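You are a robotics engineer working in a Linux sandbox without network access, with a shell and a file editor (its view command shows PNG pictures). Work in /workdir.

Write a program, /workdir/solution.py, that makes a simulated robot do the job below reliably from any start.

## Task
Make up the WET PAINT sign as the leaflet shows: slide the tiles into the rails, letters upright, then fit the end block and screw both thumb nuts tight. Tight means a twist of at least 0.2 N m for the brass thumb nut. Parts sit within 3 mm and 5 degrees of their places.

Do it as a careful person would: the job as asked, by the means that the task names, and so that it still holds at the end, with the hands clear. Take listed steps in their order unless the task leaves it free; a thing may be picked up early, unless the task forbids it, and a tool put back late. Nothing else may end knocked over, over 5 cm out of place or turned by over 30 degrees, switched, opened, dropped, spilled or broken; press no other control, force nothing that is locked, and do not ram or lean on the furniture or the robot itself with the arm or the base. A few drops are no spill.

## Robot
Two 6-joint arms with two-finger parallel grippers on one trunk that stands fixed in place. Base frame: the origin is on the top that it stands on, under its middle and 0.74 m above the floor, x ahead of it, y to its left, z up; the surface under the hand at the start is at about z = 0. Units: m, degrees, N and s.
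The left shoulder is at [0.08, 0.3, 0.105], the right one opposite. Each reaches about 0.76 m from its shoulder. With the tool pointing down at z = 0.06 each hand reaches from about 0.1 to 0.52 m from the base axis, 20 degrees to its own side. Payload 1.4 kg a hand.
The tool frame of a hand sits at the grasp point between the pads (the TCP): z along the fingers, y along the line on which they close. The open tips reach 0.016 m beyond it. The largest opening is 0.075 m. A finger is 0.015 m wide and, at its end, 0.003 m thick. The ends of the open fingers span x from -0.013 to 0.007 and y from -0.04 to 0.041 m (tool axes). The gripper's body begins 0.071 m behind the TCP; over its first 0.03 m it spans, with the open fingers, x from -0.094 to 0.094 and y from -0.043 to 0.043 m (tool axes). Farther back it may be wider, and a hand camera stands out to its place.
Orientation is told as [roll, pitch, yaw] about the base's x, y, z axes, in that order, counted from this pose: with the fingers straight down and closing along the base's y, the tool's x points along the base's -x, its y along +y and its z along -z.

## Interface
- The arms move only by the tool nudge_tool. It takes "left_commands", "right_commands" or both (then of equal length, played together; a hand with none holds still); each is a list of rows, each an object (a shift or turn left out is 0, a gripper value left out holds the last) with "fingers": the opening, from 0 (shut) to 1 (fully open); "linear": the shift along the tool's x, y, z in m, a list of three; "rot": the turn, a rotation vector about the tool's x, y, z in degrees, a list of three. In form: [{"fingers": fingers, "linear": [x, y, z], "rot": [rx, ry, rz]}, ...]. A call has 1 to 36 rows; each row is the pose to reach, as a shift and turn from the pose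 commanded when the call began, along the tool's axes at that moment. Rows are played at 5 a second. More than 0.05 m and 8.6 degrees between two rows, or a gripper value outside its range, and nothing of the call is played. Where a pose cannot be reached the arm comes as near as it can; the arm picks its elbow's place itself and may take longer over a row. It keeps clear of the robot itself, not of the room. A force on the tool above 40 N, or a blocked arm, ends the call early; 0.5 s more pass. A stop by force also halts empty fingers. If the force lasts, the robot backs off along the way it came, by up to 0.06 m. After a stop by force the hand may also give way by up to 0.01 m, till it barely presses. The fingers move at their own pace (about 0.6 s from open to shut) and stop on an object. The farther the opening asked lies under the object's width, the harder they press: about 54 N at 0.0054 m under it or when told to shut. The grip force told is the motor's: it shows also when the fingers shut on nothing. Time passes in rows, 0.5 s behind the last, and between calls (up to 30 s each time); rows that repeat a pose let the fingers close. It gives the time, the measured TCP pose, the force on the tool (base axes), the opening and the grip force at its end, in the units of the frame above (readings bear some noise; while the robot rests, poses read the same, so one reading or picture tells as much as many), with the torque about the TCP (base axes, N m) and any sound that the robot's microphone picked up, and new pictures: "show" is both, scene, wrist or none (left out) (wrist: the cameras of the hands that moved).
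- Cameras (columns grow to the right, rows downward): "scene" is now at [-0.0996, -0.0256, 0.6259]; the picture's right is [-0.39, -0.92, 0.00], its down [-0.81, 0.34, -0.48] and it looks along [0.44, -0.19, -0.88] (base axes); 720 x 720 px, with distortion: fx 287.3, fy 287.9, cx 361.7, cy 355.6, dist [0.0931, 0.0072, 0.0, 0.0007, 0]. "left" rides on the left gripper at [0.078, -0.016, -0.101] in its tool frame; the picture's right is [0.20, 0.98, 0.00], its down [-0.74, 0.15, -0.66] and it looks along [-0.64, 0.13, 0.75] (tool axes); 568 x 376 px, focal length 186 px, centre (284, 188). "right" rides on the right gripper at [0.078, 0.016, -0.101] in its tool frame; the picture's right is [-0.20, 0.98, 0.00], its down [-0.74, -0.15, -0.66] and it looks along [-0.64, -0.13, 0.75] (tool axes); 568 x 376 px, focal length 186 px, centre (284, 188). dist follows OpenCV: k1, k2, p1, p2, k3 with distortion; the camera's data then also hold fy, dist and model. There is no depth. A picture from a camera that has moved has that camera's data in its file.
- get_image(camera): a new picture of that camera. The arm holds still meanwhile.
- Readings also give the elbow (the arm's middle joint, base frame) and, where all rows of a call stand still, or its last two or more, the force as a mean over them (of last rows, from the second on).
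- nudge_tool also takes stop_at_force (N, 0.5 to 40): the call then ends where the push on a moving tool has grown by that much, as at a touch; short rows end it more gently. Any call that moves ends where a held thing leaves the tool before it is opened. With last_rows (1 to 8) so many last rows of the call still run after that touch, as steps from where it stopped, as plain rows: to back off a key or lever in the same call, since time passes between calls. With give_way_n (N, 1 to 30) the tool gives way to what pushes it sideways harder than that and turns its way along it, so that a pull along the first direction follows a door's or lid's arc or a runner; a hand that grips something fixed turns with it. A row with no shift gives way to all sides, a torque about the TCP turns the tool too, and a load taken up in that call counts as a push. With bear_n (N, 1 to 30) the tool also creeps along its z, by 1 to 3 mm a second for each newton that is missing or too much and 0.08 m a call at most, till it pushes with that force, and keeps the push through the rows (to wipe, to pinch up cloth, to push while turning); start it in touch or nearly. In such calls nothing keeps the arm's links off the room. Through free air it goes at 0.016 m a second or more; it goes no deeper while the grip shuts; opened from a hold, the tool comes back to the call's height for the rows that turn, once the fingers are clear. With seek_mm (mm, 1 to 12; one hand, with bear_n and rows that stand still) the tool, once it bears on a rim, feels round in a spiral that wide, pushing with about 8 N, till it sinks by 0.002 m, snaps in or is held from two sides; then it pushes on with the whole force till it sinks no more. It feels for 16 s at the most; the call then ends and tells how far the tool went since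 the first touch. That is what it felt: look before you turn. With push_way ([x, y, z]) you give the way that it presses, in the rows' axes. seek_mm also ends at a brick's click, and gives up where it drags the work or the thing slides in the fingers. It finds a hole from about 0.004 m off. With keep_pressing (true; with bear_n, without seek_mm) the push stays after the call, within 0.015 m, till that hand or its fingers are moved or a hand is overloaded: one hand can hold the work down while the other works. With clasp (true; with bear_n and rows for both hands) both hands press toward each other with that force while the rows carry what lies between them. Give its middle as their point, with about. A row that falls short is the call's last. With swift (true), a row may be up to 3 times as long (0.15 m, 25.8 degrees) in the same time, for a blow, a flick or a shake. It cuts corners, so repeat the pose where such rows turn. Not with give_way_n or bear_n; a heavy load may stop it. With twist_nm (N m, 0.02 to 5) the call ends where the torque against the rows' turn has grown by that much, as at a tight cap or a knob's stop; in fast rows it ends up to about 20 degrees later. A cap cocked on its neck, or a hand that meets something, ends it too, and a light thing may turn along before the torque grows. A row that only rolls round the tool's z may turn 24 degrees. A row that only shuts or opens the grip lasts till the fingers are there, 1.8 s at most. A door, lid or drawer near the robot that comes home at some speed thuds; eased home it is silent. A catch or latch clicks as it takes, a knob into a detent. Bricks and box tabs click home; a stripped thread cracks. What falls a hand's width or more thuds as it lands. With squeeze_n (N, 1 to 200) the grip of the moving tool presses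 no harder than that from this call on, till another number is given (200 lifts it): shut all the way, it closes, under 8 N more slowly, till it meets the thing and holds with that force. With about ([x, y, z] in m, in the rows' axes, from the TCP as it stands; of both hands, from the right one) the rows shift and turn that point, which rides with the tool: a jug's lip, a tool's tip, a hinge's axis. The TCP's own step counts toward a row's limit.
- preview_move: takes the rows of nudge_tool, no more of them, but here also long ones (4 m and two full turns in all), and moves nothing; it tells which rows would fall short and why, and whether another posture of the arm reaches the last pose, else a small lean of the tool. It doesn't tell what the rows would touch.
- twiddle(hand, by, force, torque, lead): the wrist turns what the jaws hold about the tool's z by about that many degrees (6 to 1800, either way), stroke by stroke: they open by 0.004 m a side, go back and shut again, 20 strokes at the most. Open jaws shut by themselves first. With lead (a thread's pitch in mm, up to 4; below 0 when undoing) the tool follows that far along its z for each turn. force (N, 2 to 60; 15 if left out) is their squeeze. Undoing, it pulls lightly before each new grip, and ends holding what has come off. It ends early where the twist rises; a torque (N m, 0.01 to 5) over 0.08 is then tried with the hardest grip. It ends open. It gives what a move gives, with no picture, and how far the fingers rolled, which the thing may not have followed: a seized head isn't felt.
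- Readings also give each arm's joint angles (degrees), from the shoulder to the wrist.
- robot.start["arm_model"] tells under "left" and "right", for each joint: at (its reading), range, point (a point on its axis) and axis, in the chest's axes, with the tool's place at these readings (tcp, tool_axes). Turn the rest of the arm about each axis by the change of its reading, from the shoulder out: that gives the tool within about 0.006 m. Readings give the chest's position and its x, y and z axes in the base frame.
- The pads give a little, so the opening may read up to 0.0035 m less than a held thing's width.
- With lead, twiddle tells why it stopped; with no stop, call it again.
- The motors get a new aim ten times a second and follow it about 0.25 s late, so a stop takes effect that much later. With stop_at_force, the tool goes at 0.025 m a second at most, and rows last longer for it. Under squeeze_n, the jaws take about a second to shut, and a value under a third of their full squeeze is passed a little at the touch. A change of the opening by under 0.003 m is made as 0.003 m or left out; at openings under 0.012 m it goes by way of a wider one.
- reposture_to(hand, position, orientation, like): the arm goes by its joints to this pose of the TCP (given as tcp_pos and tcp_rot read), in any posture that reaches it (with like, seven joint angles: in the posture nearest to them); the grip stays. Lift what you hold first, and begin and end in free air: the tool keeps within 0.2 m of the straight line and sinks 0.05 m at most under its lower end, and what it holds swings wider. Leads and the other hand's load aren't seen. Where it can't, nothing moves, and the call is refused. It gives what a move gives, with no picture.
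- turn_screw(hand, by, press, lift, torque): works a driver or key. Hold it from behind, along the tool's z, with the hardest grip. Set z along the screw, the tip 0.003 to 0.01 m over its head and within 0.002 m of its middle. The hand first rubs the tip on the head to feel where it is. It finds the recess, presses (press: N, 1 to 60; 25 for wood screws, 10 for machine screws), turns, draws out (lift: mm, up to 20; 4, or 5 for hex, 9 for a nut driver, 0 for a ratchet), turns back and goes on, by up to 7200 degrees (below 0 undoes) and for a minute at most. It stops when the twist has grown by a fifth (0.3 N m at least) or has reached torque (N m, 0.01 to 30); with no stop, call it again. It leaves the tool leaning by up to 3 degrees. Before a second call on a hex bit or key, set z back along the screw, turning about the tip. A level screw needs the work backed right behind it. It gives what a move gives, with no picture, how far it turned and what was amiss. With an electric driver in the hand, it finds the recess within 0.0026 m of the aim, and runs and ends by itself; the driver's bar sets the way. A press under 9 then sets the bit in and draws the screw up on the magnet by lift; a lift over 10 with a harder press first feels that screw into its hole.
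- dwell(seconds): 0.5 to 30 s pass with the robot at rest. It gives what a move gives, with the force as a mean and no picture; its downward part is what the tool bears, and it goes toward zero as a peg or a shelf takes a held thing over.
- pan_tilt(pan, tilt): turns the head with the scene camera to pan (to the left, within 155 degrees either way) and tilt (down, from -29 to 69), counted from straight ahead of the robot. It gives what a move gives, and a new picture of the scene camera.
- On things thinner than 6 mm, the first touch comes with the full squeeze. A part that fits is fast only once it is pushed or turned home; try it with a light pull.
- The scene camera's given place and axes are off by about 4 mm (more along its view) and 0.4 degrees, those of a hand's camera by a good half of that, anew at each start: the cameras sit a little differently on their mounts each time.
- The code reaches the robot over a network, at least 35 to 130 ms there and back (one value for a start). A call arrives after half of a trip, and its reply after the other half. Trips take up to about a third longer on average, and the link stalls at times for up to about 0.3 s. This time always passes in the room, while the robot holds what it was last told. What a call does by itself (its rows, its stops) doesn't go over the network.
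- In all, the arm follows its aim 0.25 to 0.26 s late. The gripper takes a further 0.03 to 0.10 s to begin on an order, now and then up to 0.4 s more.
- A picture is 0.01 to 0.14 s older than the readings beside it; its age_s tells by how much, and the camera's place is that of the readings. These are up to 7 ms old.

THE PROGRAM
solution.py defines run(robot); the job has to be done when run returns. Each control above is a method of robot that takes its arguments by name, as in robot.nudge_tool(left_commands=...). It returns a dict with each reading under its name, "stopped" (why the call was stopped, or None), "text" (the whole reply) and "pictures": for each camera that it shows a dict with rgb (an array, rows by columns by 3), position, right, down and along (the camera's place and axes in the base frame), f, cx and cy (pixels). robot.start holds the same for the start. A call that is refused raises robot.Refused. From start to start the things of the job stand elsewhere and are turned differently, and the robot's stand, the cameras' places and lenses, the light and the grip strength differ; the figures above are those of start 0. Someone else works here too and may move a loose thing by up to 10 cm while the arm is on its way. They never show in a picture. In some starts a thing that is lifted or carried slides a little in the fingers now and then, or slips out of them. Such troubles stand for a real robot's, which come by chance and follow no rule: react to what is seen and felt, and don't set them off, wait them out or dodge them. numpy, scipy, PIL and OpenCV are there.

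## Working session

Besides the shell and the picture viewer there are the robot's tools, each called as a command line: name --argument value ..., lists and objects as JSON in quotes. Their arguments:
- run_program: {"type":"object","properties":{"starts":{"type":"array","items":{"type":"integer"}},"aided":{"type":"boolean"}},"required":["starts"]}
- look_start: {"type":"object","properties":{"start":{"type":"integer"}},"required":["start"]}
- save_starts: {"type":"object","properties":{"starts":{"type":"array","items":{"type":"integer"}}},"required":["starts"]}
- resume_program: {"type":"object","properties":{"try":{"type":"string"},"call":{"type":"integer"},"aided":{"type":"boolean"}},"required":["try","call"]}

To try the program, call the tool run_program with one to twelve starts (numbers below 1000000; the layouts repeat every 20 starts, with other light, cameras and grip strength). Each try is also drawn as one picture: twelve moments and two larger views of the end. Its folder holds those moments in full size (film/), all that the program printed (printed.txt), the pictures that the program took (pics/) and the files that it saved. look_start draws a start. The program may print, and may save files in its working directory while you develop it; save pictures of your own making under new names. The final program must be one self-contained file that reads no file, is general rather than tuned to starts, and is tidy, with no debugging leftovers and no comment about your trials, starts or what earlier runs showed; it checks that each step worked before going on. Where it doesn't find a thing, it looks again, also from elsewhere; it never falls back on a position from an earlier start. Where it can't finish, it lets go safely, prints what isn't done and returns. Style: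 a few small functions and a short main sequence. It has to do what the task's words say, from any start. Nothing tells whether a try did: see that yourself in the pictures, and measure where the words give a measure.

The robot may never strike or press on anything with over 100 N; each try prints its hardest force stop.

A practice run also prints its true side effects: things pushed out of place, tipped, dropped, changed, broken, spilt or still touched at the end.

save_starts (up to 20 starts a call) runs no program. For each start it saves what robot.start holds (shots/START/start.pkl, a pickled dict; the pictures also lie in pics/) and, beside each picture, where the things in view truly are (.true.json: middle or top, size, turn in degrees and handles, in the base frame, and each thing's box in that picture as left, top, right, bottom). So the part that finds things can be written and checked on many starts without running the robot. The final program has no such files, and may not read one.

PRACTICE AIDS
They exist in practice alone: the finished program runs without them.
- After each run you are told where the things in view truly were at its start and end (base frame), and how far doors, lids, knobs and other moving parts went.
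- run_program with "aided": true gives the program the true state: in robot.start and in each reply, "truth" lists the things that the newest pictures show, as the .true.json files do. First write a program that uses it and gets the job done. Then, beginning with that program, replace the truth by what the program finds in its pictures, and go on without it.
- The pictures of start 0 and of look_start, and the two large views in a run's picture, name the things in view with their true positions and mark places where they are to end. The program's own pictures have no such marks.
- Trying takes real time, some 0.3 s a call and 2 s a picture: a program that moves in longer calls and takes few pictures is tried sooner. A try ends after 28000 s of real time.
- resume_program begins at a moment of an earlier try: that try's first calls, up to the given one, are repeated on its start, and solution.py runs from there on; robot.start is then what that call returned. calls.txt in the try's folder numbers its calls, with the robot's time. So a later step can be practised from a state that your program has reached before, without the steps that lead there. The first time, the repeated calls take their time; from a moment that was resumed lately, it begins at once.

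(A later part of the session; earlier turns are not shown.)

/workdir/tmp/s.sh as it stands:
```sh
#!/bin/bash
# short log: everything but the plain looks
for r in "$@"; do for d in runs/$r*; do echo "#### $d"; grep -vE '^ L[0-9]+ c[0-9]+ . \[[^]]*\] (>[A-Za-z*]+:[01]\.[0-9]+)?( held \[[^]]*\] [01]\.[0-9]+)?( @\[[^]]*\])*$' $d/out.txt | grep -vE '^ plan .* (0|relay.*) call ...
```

```bash
cd /workdir && cat src/c_vision.py src/d_find.py
```

```text
# ---------------------------------------------------------------- measuring in a picture

def features(rgb):
    """Brightness and two colour ratios, so that steps between materials hardly depend on the light."""
    g = np.log(np.asarray(rgb, np.float32) + 25)
    return np.stack([0.5 * g.mean(-1), g[..., 0] - g[..., 1], g[..., 1] - g[..., 2]], -1)


def sample(image, px):
    px = px.astype(np.float32)
    return cv2.remap(image, px[..., 0], px[..., 1], cv2.INTER_LINEAR, borderMode=cv2.BORDER_REPLICATE)


class View:
    """One picture with its camera; solids are the parts of the hand in front of it, in the camera's frame."""

    def __init__(self, picture):
        self.rgb = picture["rgb"].astype(np.float32)
        self.feat = features(cv2.GaussianBlur(self.rgb, (0, 0), 0.6))
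        self.pose = frame(picture["position"])
        self.pose[:3, :3] = Rotation.from_matrix(np.array([picture[k] for k in ("right", "down", "along")]).T).as_matrix()
        self.focal = np.array([picture["f"], picture.get("fy", picture["f"])])
        self.centre = np.array([picture["cx"], picture["cy"]]) - 0.5
        self.dist = picture.get("dist", np.zeros(5))
        self.solids = []

    def project(self, points):
        q = apply(inv(self.pose), points)
        xy = q[..., :2] / np.maximum(q[..., 2:], 1e-3)
        x, y, r2 = xy[..., 0], xy[..., 1], np.minimum((xy ** 2).sum(-1), 9)
        k1, k2, p1, p2, k3 = self.dist
        skew = np.stack([2 * p1 * x * y + p2 * (r2 + 2 * x * x), p1 * (r2 + 2 * y * y) + 2 * p2 * x * y], -1)
        return (xy * (1 + r2 * (k1 + r2 * (k2 + r2 * k3)))[..., None] + skew) * self.focal + self.centre

    def inside(self, px, margin=3):
        return ((px > margin) & (px < np.array(self.rgb.shape[1::-1]) - 1 - margin)).all(-1)

    def contour(self, thing, scenery):
        """The thing's edge points that show here: their indices, normals and the colour step across them."""
        points = apply(thing.pose, thing.shape.points)
        index = np.flatnonzero(self.inside(self.project(points)))
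        points, tangents = points[index], thing.shape.tangents[index] @ thing.pose[:3, :3].T
        rays = points - self.pose[:3, 3]
        across = np.cross(rays, tangents)
        sine = norm(across, axis=1) / norm(rays, axis=1)
        across /= np.maximum(sine, 1e-6)[:, None] * self.focal[0]
        targets = np.vstack([points + k * across for k in (-1.2, -0.05, 0.05, 1.2)])
        bodies = [(t.pose, t.shape.solids) for t in scenery] + [(self.pose, self.solids)]
        stuff, depth = (a.reshape(4, -1) for a in cast(self.pose[:3, 3], targets, bodies))
        step = features(COLOURS[stuff[3]]) - features(COLOURS[stuff[0]])
        good = (stuff[0] == stuff[1]) & (stuff[2] == stuff[3]) & (stuff != HAND).all(0) & (sine > 0.25)
        good &= (abs(depth[1:3].min(0) - 1) * norm(rays, axis=1) < 2 * MM) & (norm(step, axis=1) > 0.1)
        along = self.project(points[good] + 1e-5 * tangents[good]) - self.project(points[good])
        return index[good], np.c_[-along[:, 1], along[:, 0]] / norm(along, axis=1, keepdims=True), step[good]

    def edges(self, thing, scenery, reach):
        """For each contour point the best edge within reach pixels: index, pixel, normal, strength, contrast due."""
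        index, normals, step = self.contour(thing, scenery)
        if len(index) == 0:
            return index, normals, normals, np.zeros(0), np.zeros(0)
        px, rows = self.project(apply(thing.pose, thing.shape.points[index])), np.arange(len(index))
        s = np.arange(-reach - 2, reach + 2.01, 0.5)
        grid, aside = px[:, None] + s[None, :, None] * normals[:, None], 0.8 * normals[:, None, ::-1] * [1, -1]
        feat, rgb = (sum(sample(image, grid + k * aside) for k in (-1, 0, 1)) / 3 for image in (self.feat, self.rgb))
        s, change, size = s[2:-2], feat[:, 4:] - feat[:, :-4], norm(step, axis=1, keepdims=True)
        match = np.einsum("nsc,nc->ns", change, step / size)
        score = match * np.maximum(match, 0) / (norm(change, axis=2) + 1e-6) / size
        best = (np.minimum(score, 0.6 + 0.3 * score) * np.exp(-0.4 * (s / reach) ** 2))[:, 2:-2].argmax(1) + 2
        change = rgb[:, 3:-1] - rgb[:, 1:-3]
        slope = np.einsum("nsc,nc->ns", change, change[rows, best])
        peak = np.clip(best + slope[rows[:, None], best[:, None] + np.arange(-2, 3)].argmax(1) - 2, 1, len(s) - 2)
        a, b, c = (slope[rows, peak + k] for k in (-1, 0, 1))
        offset = s[peak] + 0.5 * np.clip(0.5 * (a - c) / np.minimum(a - 2 * b + c, -1e-6), -1, 1)
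        return index, px + offset[:, None] * normals, normals, score[rows, best], size[:, 0]

    def support(self, things, scenery):
        """The share of the things' outlines that lies on edges, along the worse direction; 0 if little shows."""
        marks = [np.zeros((3, 0))]
        for thing in things:
            index, target, normals, strength, contrast = self.edges(thing, scenery, 2)
            miss = ((target - self.project(apply(thing.pose, thing.shape.points[index]))) * normals).sum(1)
            marks.append([(abs(miss) < 1.2) & (strength > 0.15), abs(thing.shape.tangents[index, 0]) < 0.7, contrast])
        met, across, contrast = np.hstack(marks)
        groups = [group for group in (across == 0, across == 1) if group.sum() >= 25] + [across >= 0]
        return min(np.average(met[k], weights=np.minimum(contrast[k], 0.7)) for k in groups) if len(met) >= 15 else 0


def misses(view, thing, found, scale):
    """Weighted distances from a thing's outline to the edges found, and their slopes by camera and thing twist."""
    index, target, normals, strength, _ = found
    points = apply(thing.pose, thing.shape.points[index])
    px = view.project(points)
    miss = ((target - px) * normals).sum(1)
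    slope = np.stack([((view.project(points + 1e-6 * e) - px) * normals).sum(1) for e in np.eye(3)], 1) / 1e-6
    by_camera, by_thing = (np.c_[slope, np.cross(points - T[:3, 3], slope)] for T in (view.pose, thing.pose))
    weight = np.clip(strength / 0.3, 0, 1) / (1 + (miss / scale) ** 2) / max(scale, 0.7)
    return weight * miss, weight[:, None] * np.c_[-by_camera, by_thing]


def fit(view, things, scenery, prior, reaches, expected=None, ignored=()):
    """Moves the camera and the things till the outlines lie on the edges; returns the covariance of their twists.

    prior is that covariance beforehand, the camera's first, about the expected poses (else the present ones).
    """
    movers, known = [view] + things, inv(prior)
    expected = expected or [mover.pose for mover in movers]
    for reach in reaches:
        found = {thing: view.edges(thing, scenery, reach) for thing in things if thing not in ignored}
        for scale in (reach / 2, reach / 4, max(reach / 6, 0.4)):
            H, g = known.copy(), known @ np.concatenate([twist_between(m.pose, T) for m, T in zip(movers, expected)])
            for thing in found:
                miss, J = misses(view, thing, found[thing], scale)
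                rows = np.r_[:6, 6 * movers.index(thing) + np.arange(6)]
                H[np.ix_(rows, rows)] += J.T @ J
                g[rows] += J.T @ miss
            for mover, twist in zip(movers, np.linalg.solve(H, g).reshape(-1, 6)):
                mover.pose = nudged(mover.pose, twist)
    return inv(H)


def line_up(view, things, cov):
    """Tries many camera poses within the covariance, and takes the one that lays the outlines nearest to edges."""
    marks = [np.zeros((0, 9))]
    for thing in things:
        index, normals, step = view.contour(thing, things)
        wanted = normals[:, :, None] * (step / (step ** 2).sum(1, keepdims=True))[:, None]
        marks.append(np.c_[apply(thing.pose, thing.shape.points[index]), wanted.reshape(-1, 6)])
    marks = np.vstack(marks)
    marks, best, random = marks[::len(marks) // 300 + 1], np.zeros((1, 6)), np.random.default_rng(0)
    for blur, share, count in ((4, 1.5, 5000), (2.5, 0.4, 60), (1.8, 0.15, 40)):
        soft = cv2.GaussianBlur(view.feat, (0, 0), blur) * blur / 2.8
        slopes = np.dstack([cv2.Sobel(soft, -1, 1, 0), cv2.Sobel(soft, -1, 0, 1)])
        twists = np.vstack(best[:, None] + share * random.multivariate_normal(np.zeros(6), cov, (len(best), count)))
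        turns = Rotation.from_rotvec(twists[:, 3:]).as_matrix() @ view.pose[:3, :3]
        q = (marks[:, :3] - view.pose[:3, 3] - twists[:, None, :3]) @ turns
        px = q[..., :2] / q[..., 2:] * view.focal + view.centre
        at = np.clip(px.round().astype(int), 0, np.array(view.rgb.shape[1::-1]) - 1)
        match = np.clip(np.einsum("rnc,nc->rn", slopes[at[..., 1], at[..., 0]], marks[:, 3:]), -0.2, 0.6)
        best = twists[np.argsort(-(match * view.inside(px)).sum(1))[:40]]
    view.pose = nudged(view.pose, best[0])


# ---------------------------------------------------------------- finding things

def plan_of(shape, cell, margin):
    """How a shape looks from above, as features."""
    half = np.round((shape.size[:2] / 2 + margin) / cell).astype(int)
    fine = np.zeros((*(4 * (2 * half[::-1] + 1)), 3), np.float32)
    fine[:] = (COLOURS[TABLE] + COLOURS[TRAY]) / 2
    for outline, _, _, top, _ in sorted(shape.prisms, key=lambda prism: prism[2]):
        corners = (np.array(outline) * MM / cell + half) * 4 + 1.5
        cv2.fillPoly(fine, [corners.round().astype(np.int32)], COLOURS[top].tolist())
    coarse = cv2.resize(fine, None, fx=0.25, fy=0.25, interpolation=cv2.INTER_AREA)
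    return features(cv2.GaussianBlur(coarse, (0, 0), 0.6))


def best_match(view, kind, centre, radius, shape=None):
    """Score and pose where a thing of this kind fits best about a centre."""
    shape = shape or SHAPES[kind]
    cell, height = max(2 * MM, shape.size.max() / 70), {"block": 6, "nut": 9, "board": 17}.get(kind, 12) * MM
    plan = plan_of(shape, cell, 0 if kind in GLYPHS else 7 * MM)
    steps, half = int(radius / cell), np.array(plan.shape[1::-1]) // 2
    grid = np.dstack(np.meshgrid(*[np.arange(-steps - h, steps + h + 1) * cell for h in half], [height]))
    grain = np.random.default_rng(0).normal(0, 0.02, grid.shape).astype(np.float32)
    found = []
    for yaw in np.arange(0, SYMMETRY.get(kind, 360), 5) - 180:
        chart = sample(view.feat, view.project(apply(frame(centre, yaw), grid))) + grain
        _, score, _, at = cv2.minMaxLoc(cv2.matchTemplate(chart, plan, cv2.TM_CCOEFF_NORMED))
        found.append((score, frame(centre, yaw) @ frame((*(np.array(at) - steps) * cell, 0))))
    return max(found, key=lambda match: match[0])


def like(old, pose, kind):
    """The pose, or its look-alike for a symmetric part that is turned most like the old one."""
    turn = yaw_of(old) - yaw_of(pose)
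    return pose @ frame(yaw=turn - wrap(turn, SYMMETRY.get(kind, 360)))


def patches(view, material, smallest, longest, hidden=()):
    """Patches of a material's colour within the arms' range, off the hidden things: middle, size (mm), turn."""
    grid = np.dstack(np.meshgrid(np.arange(-50, 600, 2), np.arange(-800, 750, 2), [13])) * MM
    px = view.project(grid)
    chart, shown = sample(view.feat, px), view.inside(px)
    grey = shown & (norm(chart[..., 1:], axis=-1) < 0.2)
    light, redder, yellower = np.moveaxis(chart - (np.median(chart[grey], axis=0) if grey.any() else 0), -1, 0)
    mask = shown & {RED: redder - yellower > 0.3,
                    FACE: (light > 0.1) & (abs(redder) < 0.1) & (abs(yellower) < 0.12),
                    BRASS: (yellower > 0.45) & (redder < 0.3),
                    BROWN: (redder > 0.13) & (abs(yellower - 0.2) < 0.22) & (light < -0.08),
                    TRAY: (yellower > 0.14) & (redder < 0.28) & (light > -0.15)}[material]
    for thing in hidden:
        mask &= (abs(apply(inv(thing.pose), grid)) > thing.shape.size / 2 + 10 * MM)[..., :2].any(-1)
    count, labels, stats, _ = cv2.connectedComponentsWithStats(mask.astype(np.uint8))
    boxes = [cv2.minAreaRect((grid[labels == k][:, :2] / MM).astype(np.float32))
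             for k in range(1, count) if stats[k, cv2.CC_STAT_AREA] * 4 > smallest]
    return [(np.r_[middle, 0] * MM, size, turn) for middle, size, turn in boxes if max(size) < longest]


def trays_in(view, board, earlier):
    """The trays, each where it suits the picture better: at its patch of colour, or where it was before."""
    trays = earlier + [Thing("tray", frame(middle, turn + 90 * (size[0] > size[1])))
                       for middle, size, turn in patches(view, TRAY, 15000, 320, [board]) if min(size) > 190]
    for tray in trays:
        tray.doubt = level(5, 3)
        fit(view, [tray], [tray], independent(EXACT, tray.doubt), (4, 3))
    trays.sort(key=lambda tray: -view.support([tray], [tray]))
    return [tray for k, tray in enumerate(trays) if all(apart(tray, better) > 0.2 for better in trays[:k])]


def tiles_in(view):
    """The tiles that show, each red patch given the letter that suits it best among those of the sign."""
    letters = ROWS[0][0] + ROWS[1][0]
    tried = [{letter: best_match(view, letter, middle, 8 * MM) for letter in GLYPHS}
             for middle, _, _ in patches(view, RED, 140, 64)]
    scores = np.array([[spot[letter][0] for letter in letters] for spot in tried]).reshape(-1, len(letters))
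    return [Thing(letters[k], tried[i][letters[k]][1]) for i, k in zip(*linear_sum_assignment(scores, maximize=True))
            if scores[i, k] > max(0.6, scores[i].max() - 0.06)]


def parts_in(view, board):
    """The tiles, block and nuts that show, as if they lay on the table; a tile face down is a "back"."""
    parts = tiles_in(view)
    for kind, count, least, found in (("nut", 2, 0.7, patches(view, BRASS, 120, 70)),
                                      ("back", 1, 0.52, patches(view, FACE, 1300, 80, parts)),
                                      ("block", 1, 0.55, patches(view, BROWN, 4000, 230, [board]))):
        tried = sorted((best_match(view, kind, middle, 22 * MM) for middle, _, _ in found), key=lambda m: -m[0])
        parts += [Thing(kind, pose) for score, pose in tried[:count] if score > least]
    return parts


class Bench:
    """What is known to be on the table.

    Parts go from loose to fitted (on the board, still movable) to fixed (one body with the board).
    """

    def __init__(self):
        self.board, self.trays, self.loose, self.fitted, self.fixed = Thing("board"), [], [], [], []

    @property
    def things(self):
        return [self.board] + self.fitted + self.trays + self.loose

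    def seat(self, x, y, z):
        """The pose of a part at this place on the board (mm)."""
        return self.board.pose @ frame(np.array([x, y, z]) * MM)

    def place_of(self, thing):
        """Where on the board a thing is (mm), and how it is turned against it."""
        T = inv(self.board.pose) @ thing.pose
        return *(T[:3, 3] / MM), yaw_of(T)

    def fix(self, parts):
        self.board.shape = joined(self.board, parts)
        self.fixed += [(part.kind, inv(self.board.pose) @ part.pose) for part in parts]
        self.loose, self.fitted = ([part for part in group if part not in parts] for group in (self.loose, self.fitted))

    def survey(self, view):
        """Finds everything anew in a picture of the whole table; parts that it does not show stay as they were."""
        score, pose = best_match(view, "board", (0.3, 0, 0), 0.4, joined(self.board, self.fitted))
        if score < 0.5:
            raise Trouble("the board is not to be seen")
        shift = pose @ inv(self.board.pose)
        for thing in [self.board] + self.fitted:
            thing.pose, thing.doubt = shift @ thing.pose, level(5, 3)
        earlier = [part for part in self.loose if part.pose[2, 3] < 30 * MM and part.kind != "back"]
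        self.loose, self.trays = [], trays_in(view, self.board, self.trays)
        self.add_seen(view)
        flat = [thing for thing in self.things if thing.doubt[2] < MM]
        fit(view, flat, self.things, independent(EXACT, *[thing.doubt for thing in flat]), (3, 2, 2))
        for old in earlier:
            old.doubt = np.maximum(old.doubt, level(5, 3))
            for part in self.loose:
                if part.kind == old.kind and apart(part, old) < 30 * MM:
                    part.pose = like(old.pose, part.pose, part.kind)
        self.add(earlier)

    def add_seen(self, view):
        parts = parts_in(view, self.board)
        for part in parts:
            self.lay(part, view.pose[:3, 3])
        self.add(parts)

    def add(self, parts):
        """Adds those of the parts that are not known yet."""
        known = self.loose + self.fitted + [Thing(kind, self.board.pose @ place) for kind, place in self.fixed]
        kinds = [thing.kind for thing in known]
        for part in parts:
            gaps = {thing: apart(thing, part) for thing in known if thing.kind == part.kind}
            if min(gaps.values(), default=np.inf) < 1.3 * part.shape.size[0]:
                known.remove(min(gaps, key=gaps.get))
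            elif kinds.count(part.kind) < STOCK.count(part.kind):
                self.loose.append(part)
                kinds.append(part.kind)

    def lay(self, part, eye):
        """Moves a part along the line of sight, from the table onto what lies under it."""
        sky = part.pose[:3, 3] + (0, 0, 1)
        bodies = [(thing.pose, thing.shape.solids) for thing in [self.board] + self.trays]
        heights = 1 - np.minimum(cast(sky, apply(part.pose, part.foot(0.8, 13)), bodies)[1], 1)
        part.pose = frame((eye - part.pose[:3, 3]) * np.median(heights) / eye[2]) @ part.pose
        if heights.max() > 6 * MM:
            part.doubt = spread(6, 5, 8, 4)
```

```bash
cd /workdir && cat src/e_arm.py src/f_plan.py
```

```text
# ---------------------------------------------------------------- the arms

DOWN = np.diag([-1.0, 1, -1, 1])
JOINTS = [0, 1, 3, 4, 5, 6]
FULL_OPENING, FINGER_TIP, CARRY_HEIGHT = 75 * MM, 16 * MM, 70 * MM
SHOULDER_OUT, UPPER_ARM, FOREARM, WRIST_LINK, FOREARM_SET = 0.02, 0.264, 0.2523, 0.0741, np.radians(13.74)
WRIST_IN_TOOL, LEAST_ELBOW = np.array([-0.044, 0, -0.1663, 1]), np.radians(29)


def hand_solids(tool_in_camera, opening):
    """What the gripper may hide from its own camera."""
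    parts = [[(x, y, z) for x in (-40, 22) for y in (-48, 48) for z in (-69, -170)]]
    for side in (-1, 1):
        rings = (((-7, 9.5), (-1, 3), 18), ((-15, 10), (-1, 5), 9), ((-64, 14), (-1, 27), -70))
        parts.append([(x, side * (opening / 2 / MM + y), z) for xs, ys, z in rings for x in xs for y in ys])
    return [(hull_planes(apply(tool_in_camera, np.array(part) * MM)), HAND, HAND) for part in parts]


class Linkage:
    """The geometry of one arm, and the errors of its readings as its camera has measured them.

    The errors are the offsets of the six joints, a twist of the arm's foot and a twist of its flange.
    rest is what they leave unexplained at the place of the last picture.
    """

    def __init__(self, start, hand):
        model, chest = start["arm_model"][hand], np.array(start["chest position"])
        self.hand, self.inward = hand, 1 if hand == "right" else -1
        self.zero, self.limits = np.radians(model["at"])[JOINTS], np.radians(model["range"])[JOINTS]
        self.limits[2, 0] = LEAST_ELBOW
        self.points, self.axes = np.array(model["point"])[JOINTS] + chest, np.array(model["axis"])[JOINTS]
        self.axes /= norm(self.axes, axis=1, keepdims=True)
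        self.tool = frame(np.array(model["tcp"]) + chest)
        self.tool[:3, :3] = Rotation.from_matrix(np.array(model["tool_axes"]).T).as_matrix()
        self.base = self.points[0, :2]
        self.forget()

    def forget(self):
        """Drops what has been measured; returns the covariance of the errors, which are least in the arm's middle."""
        self.errors, self.rest, self.rest_at = np.zeros(18), np.zeros(6), np.zeros(3)
        mix = np.eye(18)
        mix[6:9] -= self.slopes(self.posture(self.around(0, 0.31, 0.1)), np.eye(4))[:3]
        mix[6:9, 6:9] = np.eye(3)
        offsets = np.radians([0.8, 1.2, 1.2, 4, 2, 2])
        return mix @ independent(offsets, spread(4, 4, 1, 0.4), spread(1.5, 1.5, 0.6, 0.6)) @ mix.T

    def correct(self, change):
        self.errors = self.errors + change

    def forward(self, joints):
        """Tool pose and Jacobian at these joint angles."""
        T, points, axes = np.eye(4), np.zeros((6, 3)), np.zeros((6, 3))
        for k, R in enumerate(Rotation.from_rotvec(self.axes * (joints - self.zero)[:, None]).as_matrix()):
            points[k], axes[k] = apply(T, self.points[k]), T[:3, :3] @ self.axes[k]
            T[:3, 3], T[:3, :3] = points[k] - T[:3, :3] @ R @ self.points[k], T[:3, :3] @ R
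        T = T @ self.tool
        return T, np.vstack([np.cross(axes, T[:3, 3] - points).T, axes.T])

    def posture(self, T):
        """Rough joint angles for any array of tool poses; the elbow stays straight where they are too far."""
        x, y, z = np.moveaxis(T[..., :3, :] @ WRIST_IN_TOOL - (*self.base, self.points[1, 2]), -1, 0)
        swing = np.arctan2(y, x)
        cos, sin = np.cos(swing)[..., None], np.sin(swing)[..., None]
        ahead, aside = cos * T[..., 0, :3] + sin * T[..., 1, :3], cos * T[..., 1, :3] - sin * T[..., 0, :3]
        dip = np.arctan2(-T[..., 2, 2], ahead[..., 2])
        out, up = np.hypot(x, y) - SHOULDER_OUT - WRIST_LINK * np.cos(dip), z + WRIST_LINK * np.sin(dip)
        bend = np.arccos(np.clip((out ** 2 + up ** 2 - UPPER_ARM ** 2 - FOREARM ** 2) / (2 * UPPER_ARM * FOREARM), -1, 1))
        upper = np.arctan2(up, out) + np.arctan2(FOREARM * np.sin(bend), UPPER_ARM + FOREARM * np.cos(bend))
        tip, roll = np.arcsin(aside[..., 2]), np.arctan2(aside[..., 0], aside[..., 1])
        return np.stack([self.inward * swing, np.pi / 2 - upper, bend + FOREARM_SET, dip + upper - bend - FOREARM_SET,
                         np.pi / 2 - self.inward * tip, self.inward * roll], -1)

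    def inverse(self, T):
        """Exact joint angles for one tool pose."""
        joints = self.posture(T)
        for _ in range(4):
            there, J = self.forward(joints)
            joints = joints + np.linalg.solve(J.T @ J + 1e-6 * np.eye(6), J.T @ twist_between(there, T))
            joints[2] = max(joints[2], FOREARM_SET + 0.1)
        return joints

    def ends(self, errors):
        """The errors of foot and flange as poses."""
        foot = frame((*self.base, 0))
        return nudged(foot, errors[6:12]) @ inv(foot), nudged(np.eye(4), errors[12:])

    def modelled(self, joints, errors):
        foot, flange = self.ends(errors)
        return foot @ self.forward(joints + errors[:6])[0] @ flange

    def slopes(self, joints, mount):
        """How the errors twist something that rides on the tool."""
        T, *others = (self.modelled(joints, self.errors + step) @ mount for step in 1e-6 * np.eye(19, 18, -1))
        return np.array([twist_between(T, other) for other in others]).T / 1e-6

    def rest_near(self, T):
        return self.rest * np.exp(-(norm(T[:3, 3] - self.rest_at) / 0.2) ** 2)

    def truly(self, joints):
        """The true pose of the tool where the motors read these angles."""
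        T = self.modelled(joints, self.errors)
        return nudged(T, self.rest_near(T))

    def solve(self, T):
        """The angles that the motors read where the tool truly is at T."""
        foot, flange = self.ends(self.errors)
        return self.inverse(inv(foot) @ nudged(T, -self.rest_near(T)) @ inv(flange)) - self.errors[:6]

    def angles(self, T):
        """The same, roughly, for any array of true poses."""
        foot, flange = self.ends(self.errors)
        return self.posture(inv(foot) @ T @ inv(flange)) - self.errors[:6]

    def room(self, T):
        """Degrees left to the nearest end of a joint at these true poses."""
        joints = self.angles(T)
        return np.degrees(np.minimum(joints - self.limits[:, 0], self.limits[:, 1] - joints).min(-1))

    def strain(self, T):
        """How hard true poses are for the arm: 0 in easy reach, infinite out of it."""
        room, near_mast = self.room(T), np.maximum(np.degrees(self.angles(T)[..., 0]) - 60, 0)
        near_foot = np.maximum(0.18 - norm(T[..., :2, 3] - self.base, axis=-1), 0)
        cost = (np.maximum(14 - room, 0) / 4) ** 2 + (near_mast / 10) ** 2 + (near_foot / 0.04) ** 2
        return np.where(room > 2.5, cost, np.inf)

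    def leaned(self, T):
        """T, or T leaned about the finger tips as far as the arm's reach asks."""
        swing = self.inward * self.posture(T)[0]
        for lean in np.radians(np.arange(0, 50, 2)):
            turned = nudged(T, lean * np.array([0, 0, 0, np.sin(swing), -np.cos(swing), 0]))
            turned[:3, 3] += FINGER_TIP * (T[:3, 2] - turned[:3, 2])
            if self.room(turned) > 2:
                return turned
        return T

    def around(self, swing, radius, height, roll=0):
        """An upright tool pose, with the wrist at this radius from the arm's base, swung toward the mast."""
        wrist = frame((*self.base, height), self.inward * swing) @ frame((radius, 0, 0), roll) @ DOWN
        return self.leaned(wrist @ frame((-WRIST_IN_TOOL[0], 0, 0)))

    def gate(self, T):
        """A pose near T from which the hand can swing and roll clear of the mast and of its own shoulder."""
        swing, radius = np.degrees(self.posture(T)[0]), norm((T @ WRIST_IN_TOOL)[:2] - self.base)
        now, clear = (frame((*self.base, 0), self.inward * angle) for angle in (swing, min(swing, 55)))
        return self.leaned(clear @ frame((max(0.25 - radius, 0), 0, 0)) @ inv(now) @ T)


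class Arm(Linkage):
    """One arm, moved in true poses. held is the part in its hand, grip the tool's pose in that part's frame."""

    def __init__(self, robot, hand):
        super().__init__(robot.start, hand)
        self.robot, self.parked = robot, False
        self.held = self.grip = self.came_from = None
        self.take(robot.start)
        self.aim, self.lens, self.lens_support = self.read, np.eye(4), 0

    def take(self, reply):
        """Notes a reply's readings."""
        roll, pitch, yaw = reply[self.hand + "_tcp_rot"]
        self.read = frame(reply[self.hand + "_tcp_pos"], yaw, pitch, roll) @ DOWN
        self.opening, self.twist = reply[self.hand + "_grip_width"], reply[self.hand + "_wrist_torque"][2]
        self.joints = self.inverse(self.read)
        self.carry()

    def carry(self):
        self.pose = self.truly(self.joints)
        if self.held:
            self.held.pose = self.pose @ inv(self.grip)

    def commands(self, aims, opening=None):
        """The rows that lead through these poses; their turn counts on past half a revolution."""
        rows, last = [], np.zeros(3)
        fingers = {} if opening is None else {"fingers": float(min(opening / FULL_OPENING, 1))}
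        for aim in aims:
            shift, turn = np.split(twist_between(np.eye(4), inv(self.aim) @ aim), 2)
            last = min(turn, turn * (1 - 2 * np.pi / max(norm(turn), 1e-9)), key=lambda way: norm(way - last))
            rows.append({"linear": shift.tolist(), "rot": np.degrees(last).tolist(), **fingers})
        return {self.hand + "_commands": rows}

    def play(self, aims, opening=None, **options):
        """Commands a list of poses, as read. Tells whether a twist stopped them; any other stop is Trouble."""
        for first in range(0, len(aims), 36):
            part = aims[first:first + 36]
            reply = self.robot.nudge_tool(**self.commands(part, opening), **options)
            self.take(reply)
            self.aim = self.read if reply["stopped"] or "out of reach" in reply["text"] else part[-1]
            if self.held and self.opening < self.held.shape.size[0] - 6 * MM:
                self.held = None
                raise Trouble(f"a part slipped out of the {self.hand} hand")
            if reply["stopped"] and "twist_nm" in options and "torque grew" in reply["stopped"]:
                return True
            if reply["stopped"]:
                raise Trouble(reply["stopped"])
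        return False

    def follow(self, goals, step=30 * MM, turn=5.5, **options):
        """Goes through true poses, the joints turning evenly between them and the height changing evenly too."""
        aims, last = [], self.joints
        for goal in goals:
            joints = self.solve(goal)
            way = np.array([self.forward(q)[0] for q in np.linspace(last, joints, 7)])
            steps = np.array([twist_between(a, b) for a, b in zip(way, way[1:])])
            count = int(6 * max(norm(steps[:, :3], axis=1).max() / step, np.degrees(norm(steps[:, 3:], axis=1).max()) / turn)) + 1
            for share in np.arange(1, count + 1) / count:
                aims.append(self.forward(last + (joints - last) * share)[0])
                aims[-1][2, 3] = way[0, 2, 3] + (way[-1, 2, 3] - way[0, 2, 3]) * share
            last = joints
        return self.play(aims, **options)

    def line(self, goal, step=10 * MM, **options):
        """Moves the tool straight to a true pose."""
        twist = twist_between(self.pose, goal)
        count = int(norm(twist[:3]) / step) + 1
        return self.follow([nudged(self.pose, twist * k / count) for k in range(1, count + 1)], **options)

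    def rise(self, height):
        """Lifts the hand; where the robot bars that, next to the arm's own foot, it first slides outward."""
        outward = self.read[:2, 3] - self.base
        if norm(outward) < 0.16 and self.short_rows([self.leaned(raised(self.pose, height))]):
            self.line(frame((*outward / norm(outward) * 25 * MM, 4 * MM)) @ self.pose)
        self.line(self.leaned(raised(self.pose, height)))

    def settle(self, goal, within, tries=8):
        """Creeps to a true pose against the joints' friction; returns the twist that is left."""
        most = spread(6, 6, 2, 2)
        for _ in range(tries):
            if (abs(twist_between(self.pose, goal)) <= within).all():
                break
            lead = twist_between(self.read, self.aim) + 0.9 * twist_between(self.read, self.forward(self.solve(goal))[0])
            self.play([nudged(self.read, np.clip(lead, -most, most))])
        return twist_between(self.pose, goal)

    def fingers(self, opening):
        self.play([self.aim], opening)

    def travel(self, goal, **options):
        """Goes over everything on the table to a true pose."""
        start = self.around(0, 0.25, 0.16) if self.parked else self.pose
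        start, end = (self.leaned(raised(T, max(CARRY_HEIGHT - T[2, 3], 0))) for T in (start, goal))
        way = [self.around(-100, 0.25, 0.16)] if self.parked else []
        near = abs(self.posture(start) - self.posture(end)).max() < np.radians(20)
        way += [start] + ([] if near else [self.gate(T) for T in (start, end)]) + [end, goal]
        self.parked = False
        self.follow(way, **options)

    def park(self):
        """Swings out to the side, clear of the other arm and of the scene camera's view."""
        if not self.parked:
            start = self.leaned(raised(self.pose, max(CARRY_HEIGHT - self.pose[2, 3], 0)))
            swing = min(np.degrees(self.joints[0]), 55)
            self.follow([start, self.gate(start), self.around(swing, 0.25, 0.16),
                         self.around(-100, 0.25, 0.16), self.around(-100, 0.31, 0.16)])
            self.fingers(FULL_OPENING)
            self.parked = True

    def short_rows(self, poses):
        """The numbers of those true poses, taken in turn, that the robot says it would not reach."""
        text = self.robot.preview_move(**self.commands([self.forward(self.solve(T))[0] for T in poses]))["text"]
        return [int(row) for row in re.findall(r"\d+", text.split("(")[0])]

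    def can(self, poses, opening):
        """Whether the robot itself is out of the way at these true poses, and some millimetres round them."""
        if abs(self.opening - opening) > 5 * MM:
            self.fingers(opening)
        swings = np.linspace(min(np.degrees(self.joints[0]), 55), min(np.degrees(self.posture(poses[0])[0]), 55), 4)
        way = [self.around(swing, 0.3, 0.1) for swing in swings] + [self.gate(poses[0])]
        shifts = itertools.cycle(frame((x * 6 * MM, y * 6 * MM, 0)) for x, y in ((1, 0), (0, 1), (-1, 0), (0, -1)))
        tested = [next(shifts) @ T for T in np.repeat(poses, 4 if len(poses) < 5 else 3, 0)]
        return all(row <= len(way) for row in self.short_rows(way + tested))

    def find_lens(self, view):
        """Measures from the open fingers how the camera sits against its given place; the clearest picture counts."""
        given, fingers = view.pose, [Thing("fingers", self.read)]
        fit(view, fingers, fingers, independent(spread(2.5, 3, 0.25, 0.25), EXACT), (10, 6, 4, 3, 2, 2))
        if (support := view.support(fingers, fingers)) > self.lens_support:
            self.lens, self.lens_support = inv(given) @ view.pose, support
        view.pose = given

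    def view(self):
        """A new picture from the hand's camera, placed where the camera is believed to be."""
        view = View(self.robot.get_image(camera=self.hand)["pictures"][self.hand])
        if self.opening > FULL_OPENING - 0.3 * MM:
            self.find_lens(view)
        view.mount, self.rest = inv(self.read) @ view.pose @ self.lens, np.zeros(6)
        self.carry()
        view.pose, view.solids = self.pose @ view.mount, hand_solids(inv(view.mount), self.opening)
        return view


# ---------------------------------------------------------------- learning from the hand cameras

LEAST_SUPPORT = dict.fromkeys(SHAPES, 0.55) | {"board": 0.42, "block": 0.4, "back": 0.4, "blank": 0.3, "nut": 0.45}
JITTER, DRIFT = spread(1.2, 1, 0.25, 0.25), spread(0.3, 0.05, 0.03, 0.15)


class Belief:
    """A Kalman filter over the errors of both arms and the poses of the things."""

    def __init__(self, arms):
        self.arms, self.cov = arms, block_diag(*[arm.forget() for arm in arms])
        for arm in arms:
            arm.carry()
        self.drop_things()

    def drop_things(self):
        self.rows = {arm: np.arange(18) + 18 * k for k, arm in enumerate(self.arms)}
        self.cov = self.cov[:36, :36]

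    def expect(self, arm, view, things, jitter):
        """How the twists of camera and things hang on the filter's state, and their covariance."""
        for thing in things:
            if thing not in self.rows:
                self.rows[thing], self.cov = np.arange(6) + len(self.cov), np.pad(self.cov, (0, 6))
            self.cov[self.rows[thing], self.rows[thing]] += thing.doubt ** 2
            thing.doubt = DRIFT
        picks = np.eye(len(self.cov))
        A = np.vstack([arm.slopes(arm.joints, view.mount) @ picks[self.rows[arm]]] + [picks[self.rows[t]] for t in things])
        return A, A @ self.cov @ A.T + independent(jitter, np.zeros(6 * len(things)))

    def update(self, A, prior, twists, cov):
        gain = self.cov @ A.T @ inv(prior)
        change = gain @ twists
        self.cov = self.cov - gain @ (prior - cov) @ gain.T
        self.cov = (self.cov + self.cov.T) / 2 + np.diag((0.1 * change) ** 2)
        for owner, rows in self.rows.items():
            owner.correct(change[rows])

    def measure(self, arm, view, things, wanted, effort):
        """Learns from a picture if it shows the wanted thing (or any, with none); effort widens the search."""
        if wanted and effort:
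            wanted.doubt = spread(8, 3, 6, 4) if effort == 2 and wanted.kind in STOCK else level(4 * effort, 2 * effort)
        A, prior = self.expect(arm, view, things, JITTER * (1 + 2 * effort))
        movers = [view] + things
        expected = [mover.pose for mover in movers]
        if effort or np.degrees(np.diag(prior)[3:6].max() ** 0.5) > 1:
            line_up(view, things, prior[:6, :6])
        if effort == 2 and wanted and wanted.kind in STOCK:
            score, pose = best_match(view, wanted.kind, wanted.pose[:3, 3], 35 * MM)
            wanted.pose = like(wanted.pose, pose, wanted.kind) if score > 0.55 else wanted.pose
        fit(view, things, things, prior, (8, 5, 3, 2), expected)
        unseen = [thing for thing in things if view.support([thing], things) < LEAST_SUPPORT[thing.kind]]
        cov = fit(view, things, things, prior, (2,), expected, unseen)
        good = wanted not in unseen if wanted else view.support(things, things) > 0.55
        twists, tool = [twist_between(T, mover.pose) for mover, T in zip(movers, expected)], view.pose @ inv(view.mount)
        for mover, T in zip(movers, expected):
            mover.pose = T
        if good:
            self.update(A, prior, np.concatenate(twists), cov)
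            view.pose, arm.rest_at = tool @ view.mount, tool[:3, 3]
            arm.rest = twist_between(arm.modelled(arm.joints, arm.errors), tool)
            arm.carry()
        return good


# ---------------------------------------------------------------- choosing hand, grip and way

LEANS = (0, 8, -8, 16, -16, 24, -24, 32, -32)
RELAY_COST, ROBOT_FRONT = 8, 0.115
PLAY = np.array([16, 8, 50]) * MM


def grips_of(turns, above):
    """Tool poses in a part's frame, the finger tips this far (mm) above its foot, and the cost of their lean."""
    choices = list(itertools.product(turns, LEANS))
    grips = [frame((0, 0, above * MM), turn, lean) @ frame((0, 0, FINGER_TIP)) @ DOWN for turn, lean in choices]
    return np.array(grips), np.array([(lean / 10) ** 2 for _, lean in choices])


def chance(shape, setbacks):
    """Extra costs that make a repeated attempt differ from the one before."""
    return np.random.default_rng(setbacks).random(shape) * 2 * setbacks


def across(grip):
    """Whether a grip closes along the part's x."""
    return abs(grip[..., 0, 1]) > 0.7


def crowding(part, grip, opening, things):
    """The cost of bringing the open fingers close to other things."""
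    half = opening / 2 / MM
    points = [(x, side * (half + y), z) for z, wide, thick in ((16, 2, 3), (8, 6, 5), (-10, 9, 9))
              for x in (-wide, wide) for y in (0, thick) for side in (-1, 1)]
    gap = clearance(apply(part.pose @ grip, np.array(points) * MM), [t for t in things if t is not part]).min()
    return max(5 - gap / MM, 0) ** 2 / 2


def strains(arms, sites, grips):
    """The worst strain along each site's poses, by arm, site and grip."""
    return np.array([arm.strain(sites[:, :, None] @ grips).max(1) for arm in arms])


def free_spots(part, things):
    """Places on the bare table between the arms with room for the part and the fingers: from above, then down."""
    spots = np.array([frame((x, y, 0), yaw) for x in np.arange(0.14, 0.43, 0.02) for y in np.arange(-0.24, 0.25, 0.02)
                      for yaw in range(0, 360, 30)])
    outline = apply(spots, part.foot(1.1, 3) + (0, 0, 2 * MM))
    clear = clearance(outline, [t for t in things if t is not part]).min(1) > 20 * MM
    spots = spots[clear & (outline[..., 0].min(1) > ROBOT_FRONT)]
    return np.stack([raised(spots, 20 * MM), spots, spots], 1)


def easiest(arms, costs, sites, grips, width, source=None, openings=None):
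    """The cheapest arm, site and grip that keep clear of the robot itself; the other arm is parked for it.

    The fingers are width apart at the sites. Choices that turn out to be barred there become infinite in costs.
    """
    known, doubts = {}, np.zeros_like(costs)

    def can(arm, poses, opening):
        key = arm.hand, poses.tobytes(), opening
        if key not in known:
            known[key] = arm.can(poses, opening)
        return known[key]

    while np.isfinite(costs.min()) and len(known) < 200:
        a, site, grip = np.unravel_index((costs + doubts).argmin(), costs.shape)
        arms[1 - a].park()
        if source is not None and not can(arms[a], source @ grips[grip], openings[grip]):
            costs[a, :, grip] = np.inf
        elif not can(arms[a], sites[site] @ grips[grip], width):
            costs[a, site, (grips == grips[grip]).all((1, 2))] = np.inf
            doubts[a, site] += 0.3
        else:
            return arms[a], site, grip
        doubts[a] += 0.3
    raise Trouble("no hand reaches the place")


def plan_move(arms, things, part, places, setbacks):
    """Arm, grip and opening that take a part to one of the places, or to a spot from which a hand can.

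    Also returns the index of that place or the pose of that spot. After setbacks the choice varies.
    """
    turns = {"nut": range(0, 360, 30), "block": (90, 270)}.get(part.kind, range(0, 360, 90))
    grips, leans = grips_of(turns, 5.5 if part.kind in ("nut", "block") else 4.5)
    width, fitting = part.shape.size[0], across(grips) | (part.kind == "nut")
    source = np.array([raised(part.pose, 15 * MM), part.pose])
    take = strains(arms, source[None], grips) + leans + np.where(fitting, 0, 3)
    sites, put = places, strains(arms, places, grips) + np.where(fitting, leans, np.inf)
    if setbacks or (take + put).min() > 2:
        finisher, place, last = easiest(arms, put, places, grips, width)
        spots, k = free_spots(part, things), arms.index(finisher)
        there = strains(arms, spots, grips)
        onward = there[k, :, last, None] + put[k, place, last] + leans[last] + RELAY_COST
        sites, put = np.concatenate([places, spots]), np.concatenate([put, there + leans + onward], 1)
    openings = np.minimum(np.where(fitting, *part.shape.size[:2])[:, None] + PLAY, FULL_OPENING).ravel()
    grips, costs = grips.repeat(len(PLAY), 0), (take + put).repeat(len(PLAY), 2)
    costs += [crowding(part, *choice, things) + k % len(PLAY) for k, choice in enumerate(zip(grips, openings))]
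    costs += chance((2, 1, len(grips)), setbacks)
    arm, site, grip = easiest(arms, costs, sites, grips, width, source, openings)
    return arm, grips[grip], openings[grip], (site if site < len(places) else sites[site, 1])
```

```bash
cd /workdir && for s in 101 112 109; do tmp/s.sh 031_start$s | grep -v '^ L' | grep -v '^ S1 \|^ cal ' | cut -c1-190 | tail -22; done
```

```text
   effort 2
a thumb nut: no nut part is to be found
 S142 board[307, -207, 0]:0.88 tray:0.73 tray:0.70
   effort 1
   effort 2
   effort 1
   effort 2
a thumb nut: no nut part is to be found
 S159 board[305, -208, 0]:0.88 tray:0.80 tray:0.65
   effort 1
   effort 2
   effort 1
   effort 2
a thumb nut: no nut part is to be found
 S170 board[306, -207, 0]:0.88 tray:0.73 tray:0.68
   effort 1
   effort 2
   effort 1
   effort 2
a thumb nut: no nut part is to be found
Not done: a thumb nut and what follows it.
END t=2112 calls 829 real 1708
   effort 2
a thumb nut: no nut part is to be found
 S142 board[358, -240, 0]:0.87 tray:0.70 tray:0.60
   effort 1
   effort 2
   effort 1
   effort 2
a thumb nut: no nut part is to be found
 S159 board[361, -240, 0]:0.87 tray:0.91 tray:0.83
   effort 1
   effort 2
   effort 1
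   effort 2
a thumb nut: no nut part is to be found
 S170 board[360, -240, 0]:0.85 tray:0.74 tray:0.67
   effort 1
   effort 2
   effort 1
   effort 2
a thumb nut: no nut part is to be found
Not done: a thumb nut and what follows it.
END t=2054 calls 820 real 1693
 S119 board[281, 120, 0]:0.96 tray:0.74 tray:0.46 nut[122, -129, 0]:0.76 nut[425, 178, 26]:0.60
 strokes left lean 0 [  75. -123.]
   settle left [ 8.7 27.6  0.8  0.1  0.2  8.6] 4
a thumb nut: the fingers missed the nut
 S121 board[281, 119, 0]:0.97 tray:0.83 tray:0.61 nut[121, -131, 0]:0.76 nut[425, 180, 25]:0.71
 strokes left lean 8 [  75. -123.]
   settle left [12.1 24.9  0.5  0.2 -0.5  8.7] 4
a thumb nut: the fingers missed the nut
 S123 board[281, 118, 0]:0.98 tray:0.69 tray:0.72 nut[121, -132, 0]:0.76 nut[425, 179, 26]:0.70
 strokes left lean 0 [  75. -123.]
   settle left [10.7 24.4 -1.2  0.3 -0.2  8.7] 4
a thumb nut: the fingers missed the nut
 S131 board[281, 119, 0]:0.96 tray:0.72 tray:0.46 nut[121, -129, 0]:0.76 nut[424, 179, 25]:0.63
 strokes left lean 8 [105. -93.]
   settle left [ 7.1 26.2  0.2  0.1  0.1  8.7] 4
a thumb nut: the fingers missed the nut
 S133 board[281, 119, 0]:0.98 tray:0.81 tray:0.67 nut[121, -131, 0]:0.76 nut[425, 179, 26]:0.63
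 strokes left lean 0 [  90. -108.]
   settle left [ 8.6 30.   0.7  0.1 -0.   9. ] 4
a thumb nut: the fingers missed the nut
Not done: a thumb nut and what follows it.
END t=1668 calls 825 real 1343
```

```bash
cd /workdir && cat src/z_debug.py && grep -n '^ S' runs/031_start101/out.txt | cut -c1-260 | head -8; grep -n '^ S' runs/031_start112/out.txt | cut -c1-260 | head -5; ls runs/031_start101 | head -20; ls runs/031_start101/pics | wc -l
```

```text
# ---- development only
import pickle, traceback, time as _time
np.set_printoptions(precision=1,suppress=True,linewidth=220)
_N=[0]; _T=[0,None]; _CALLS=[]
def fmt(t): return np.r_[t[:3]*1000,np.degrees(t[3:])]
def overlay(view,things,scenery,sc=2):
    im=cv2.resize(view.rgb[:,:,::-1].astype(np.uint8),None,fx=sc,fy=sc,interpolation=cv2.INTER_CUBIC)
    for t in things:
        idx,tg,n,st,_=view.edges(t,scenery,2); px=view.project(apply(t.pose,t.shape.points[idx])); off=((tg-px)*n).sum(1)
        for p,o,s in zip(px,off,st):
            x,y=((p+.5)*sc-.5).round().astype(int); im[y:y+2,x:x+2]=(0,255,0) if abs(o)<1.2 and s>.15 else (255,0,255)
    return im
class _Robot:
    def __init__(s,r): s._r=r; s.start=r.start; s.Refused=r.Refused; s.calls=0
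    def __getattr__(s,name):
        def call(**k):
            r=getattr(s._r,name)(**k); s.calls+=1; _T[0]=r.get('time',_T[0]); _T[1]=r.get('truth',_T[1]); _T[2:]=[s.calls]
            if name=='nudge_tool' and (r['stopped'] and 'torque grew' not in r['stopped'] or 'out of reach' in r['text']): print('   !! call',s.calls,[l.replace('approached as far as the arm can','').replace('the arm would meet ','')[:200] for l in r['text'].split('\n') if 'stopped' in l or 'out of reach' in l])
            if name=='nudge_tool':
                odd=[l[:200] for l in r['text'].split('\n') if not re.match(r'(time|left.|right.|chest|head pan|$)',l) and 'stopped' not in l and 'out of reach' not in l]
                if odd: print('   !! odd',s.calls,odd)
                _CALLS.append((s.calls,k,r['text']))
            if 'twist_nm' in k: print('   stroke twist',r['left_wrist_torque' if 'left_commands' in k else 'right_wrist_torque'][2])
            snd=[l for l in r['text'].split('\n') if 'sound' in l or 'heard' in l or 'thud' in l or 'crack' in l]
            if snd: print('   !! sound',s.calls,snd)
            return r
        return call
_view=Arm.view
def _v(self):
    self.last_view=_view(self); return self.last_view
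Arm.view=_v
_look=Hands.look
def _l(self,arm,wanted=None):
    p0=arm.pose; g0=arm.grip; _N[0]+=1; ok='FAIL'
    try:
        r=_look(self,arm,wanted); ok=''; return r
    finally:
        v=arm.last_view; near=[t for t in self.bench.things if t is not arm.held]
        sup=[(t,v.support([t],near)) for t in near]
        im=overlay(v,near,near); h=''
        if arm.held:
            v.solids=v.solids[:3]; h=' held %s %.2f'%(fmt(twist_between(inv(g0),inv(arm.grip))),v.support([arm.held],near+[arm.held]) or 0)
            im2=overlay(v,[arm.held],near+[arm.held]); m=(im2[...,1]==255)&(im2[...,0]==0)|(im2[...,1]==0)&(im2[...,0]==255); im[m]=im2[m]
        print(' L%d c%d %s %s%s'%(_N[0],_T[2],arm.hand[0],ok,fmt(twist_between(p0,arm.pose))),' '.join('%s%s:%.2f'%('>'*(t is wanted),t.kind,s) for t,s in sup if (t is wanted or 0<s<.55 and t.kind!='tray'))+h+''.join(' @%s'%np.array(self.bench.place_of(t)) for t in [arm.held]+self.bench.loose+self.bench.fitted[-1:] if t and (t.kind in('nut','block') or t is wanted) and abs(self.bench.place_of(t)[0]-120)<45 and abs(self.bench.place_of(t)[1])<80))
        cv2.imwrite('o%03d.jpg'%_N[0],im,[1,80])
Hands.look=_l
_pm=plan_move
def plan_move(arms,things,part,places,chance):
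    c=_T[2]; arm,grip,op,goal=_pm(arms,things,part,places,chance)
    print(' plan',part.kind,(part.pose[:3,3]*1000).round(),arm.hand,'turn %.0f lean %.0f op %.0f'%(yaw_of(grip@DOWN),tilt_of(grip@DOWN),op*1000),goal if np.ndim(goal)==0 else 'relay %s %.0f'%((goal[:2,3]*1000).round(),yaw_of(goal)),'calls',_T[2]-c)
    return arm,grip,op,goal
_ps=Hands.persist
def _p(self,name,step,*a):
    print('==',name,'t=%.0f call %s'%(_T[0],_T[2:]))
    r=_ps(self,name,step,*a)
    return r
Hands.persist=_p
_sv=Bench.survey
def _s(self,view):
    _N[0]+=1
    try: _sv(self,view)
    finally:
        print(' S%d'%_N[0],' '.join('%s%s:%.2f'%(t.kind,(t.pose[:3,3]*1000).round().astype(int).tolist() if t.kind in('board','nut','block') or t.doubt[2]>MM else '',view.support([t],self.things) or 0) for t in self.things))
        cv2.imwrite('o%03d.jpg'%_N[0],overlay(view,self.things,self.things)[240:1000],[1,85])
Bench.survey=_s
_pst=SignMaker.plan_strokes
def _pp(self,y):
    arm,grip,arc=_pst(self,y); print(' strokes',arm.hand,'lean %.0f'%tilt_of(grip@DOWN),arc[[0,-1]]); return arm,grip,arc
SignMaker.plan_strokes=_pp
_wr=SignMaker.wring
def _w(self,arm):
    m=_wr(self,arm); print('  wring %.2f'%m); return m
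SignMaker.wring=_w
_st=Arm.settle
def _se(self,goal,within,tries=8):
    c=_T[2]; m=_st(self,goal,within,tries)
    if (abs(m)>within).any(): print('   settle left',fmt(m),_T[2]-c)
    return m
Arm.settle=_se
_cal=Hands.calibrate
def _c(self):
    _cal(self)
    for a in self.arms: print(' cal',a.hand,np.degrees(a.errors[:6]),fmt(a.errors[6:12]),'lens',fmt(twist_between(np.eye(4),a.lens)),'%.2f'%a.lens_support)
Hands.calibrate=_c
_ms=Belief.measure
def _m(self,arm,view,things,wanted,effort):
    if effort: print('   effort',effort)
    return _ms(self,arm,view,things,wanted,effort)
Belief.measure=_m
_run=run
def run(robot):
    with open('out.txt','w') as f, contextlib.redirect_stdout(f):
        t0=_time.time(); _T[2:]=[0]
        try: _run(_Robot(robot))
        except Exception: traceback.print_exc(file=f)
        pickle.dump(_CALLS,open('calls.pkl','wb'))
        print('END t=%.0f calls %d real %.0f'%(_T[0],_T[2],_time.time()-t0))
def assume(m,rows=0,block=False,nuts=()):
    b=m.bench; parts=[Thing(l,b.seat(home_x(i),y,DECK)) for w,y in ROWS[:rows] for i,l in enumerate(w)]
    if block: parts+=[Thing('block',b.seat(STUD_X,0,DECK))]
    parts+=[Thing('nut',b.seat(STUD_X,y,DECK+BLOCK_HEIGHT)) for y in nuts]; b.fix(parts)
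def verbose(robot):
    can=Arm.can
    def c(self,poses,op):
        pm=robot._r.preview_move; txt=[]
        class P:
            def preview_move(s,**k): r=pm(**k); txt.append(r['text']); return r
        old=self.robot; self.robot=P(); ok=can(self,poses,op); self.robot=old
        print(self.hand[0],ok,np.degrees(self.angles(poses[-1])).round().astype(int),(poses[-1][:3,3]*1000).round().astype(int),re.sub(r'(, \d+)+(, \d+)',r'..\2',txt[0])[27:150].replace('\n','|')); return ok
    Arm.can=c
2: S1 board[306, -208, 0]:0.90 tray:0.63 tray:0.75 A:1.00 *:0.99 W:0.98 T:0.99 N:1.00 T:0.95 *:1.00 P:1.00 E:0.95 I:1.00 nut[296, -510, 4]:0.75 block[393, -605, 4]:0.95
165: S109 board[307, -207, 0]:0.89 tray:0.83 tray:0.70
181: S120 board[305, -208, 0]:0.88 tray:0.82 tray:0.73
197: S131 board[306, -207, 0]:0.89 tray:0.87 tray:0.46
213: S142 board[307, -207, 0]:0.88 tray:0.73 tray:0.70
237: S159 board[305, -208, 0]:0.88 tray:0.80 tray:0.65
253: S170 board[306, -207, 0]:0.88 tray:0.73 tray:0.68
2: S1 board[360, -240, 0]:0.95 tray:0.80 tray:0.64 A:0.98 *:0.98 W:0.98 T:0.98 *:0.95 N:1.00 T:1.00 E:0.97 I:0.98 P:0.96 nut[292, -493, 4]:0.75 block[387, -637, 4]:0.86
170: S109 board[357, -240, 0]:0.88 tray:0.78 tray:0.62
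186: S120 board[362, -240, 0]:0.86 tray:0.88 tray:0.78
203: S131 board[360, -240, 0]:0.86 tray:0.80 tray:0.59
219: S142 board[358, -240, 0]:0.87 tray:0.70 tray:0.60
calls.pkl
calls.txt
film
film.png
o001.jpg
o002.jpg
o003.jpg
o004.jpg
o005.jpg
o006.jpg
o007.jpg
o008.jpg
o009.jpg
o010.jpg
o011.jpg
o012.jpg
o013.jpg
o014.jpg
o015.jpg
o016.jpg
366
```

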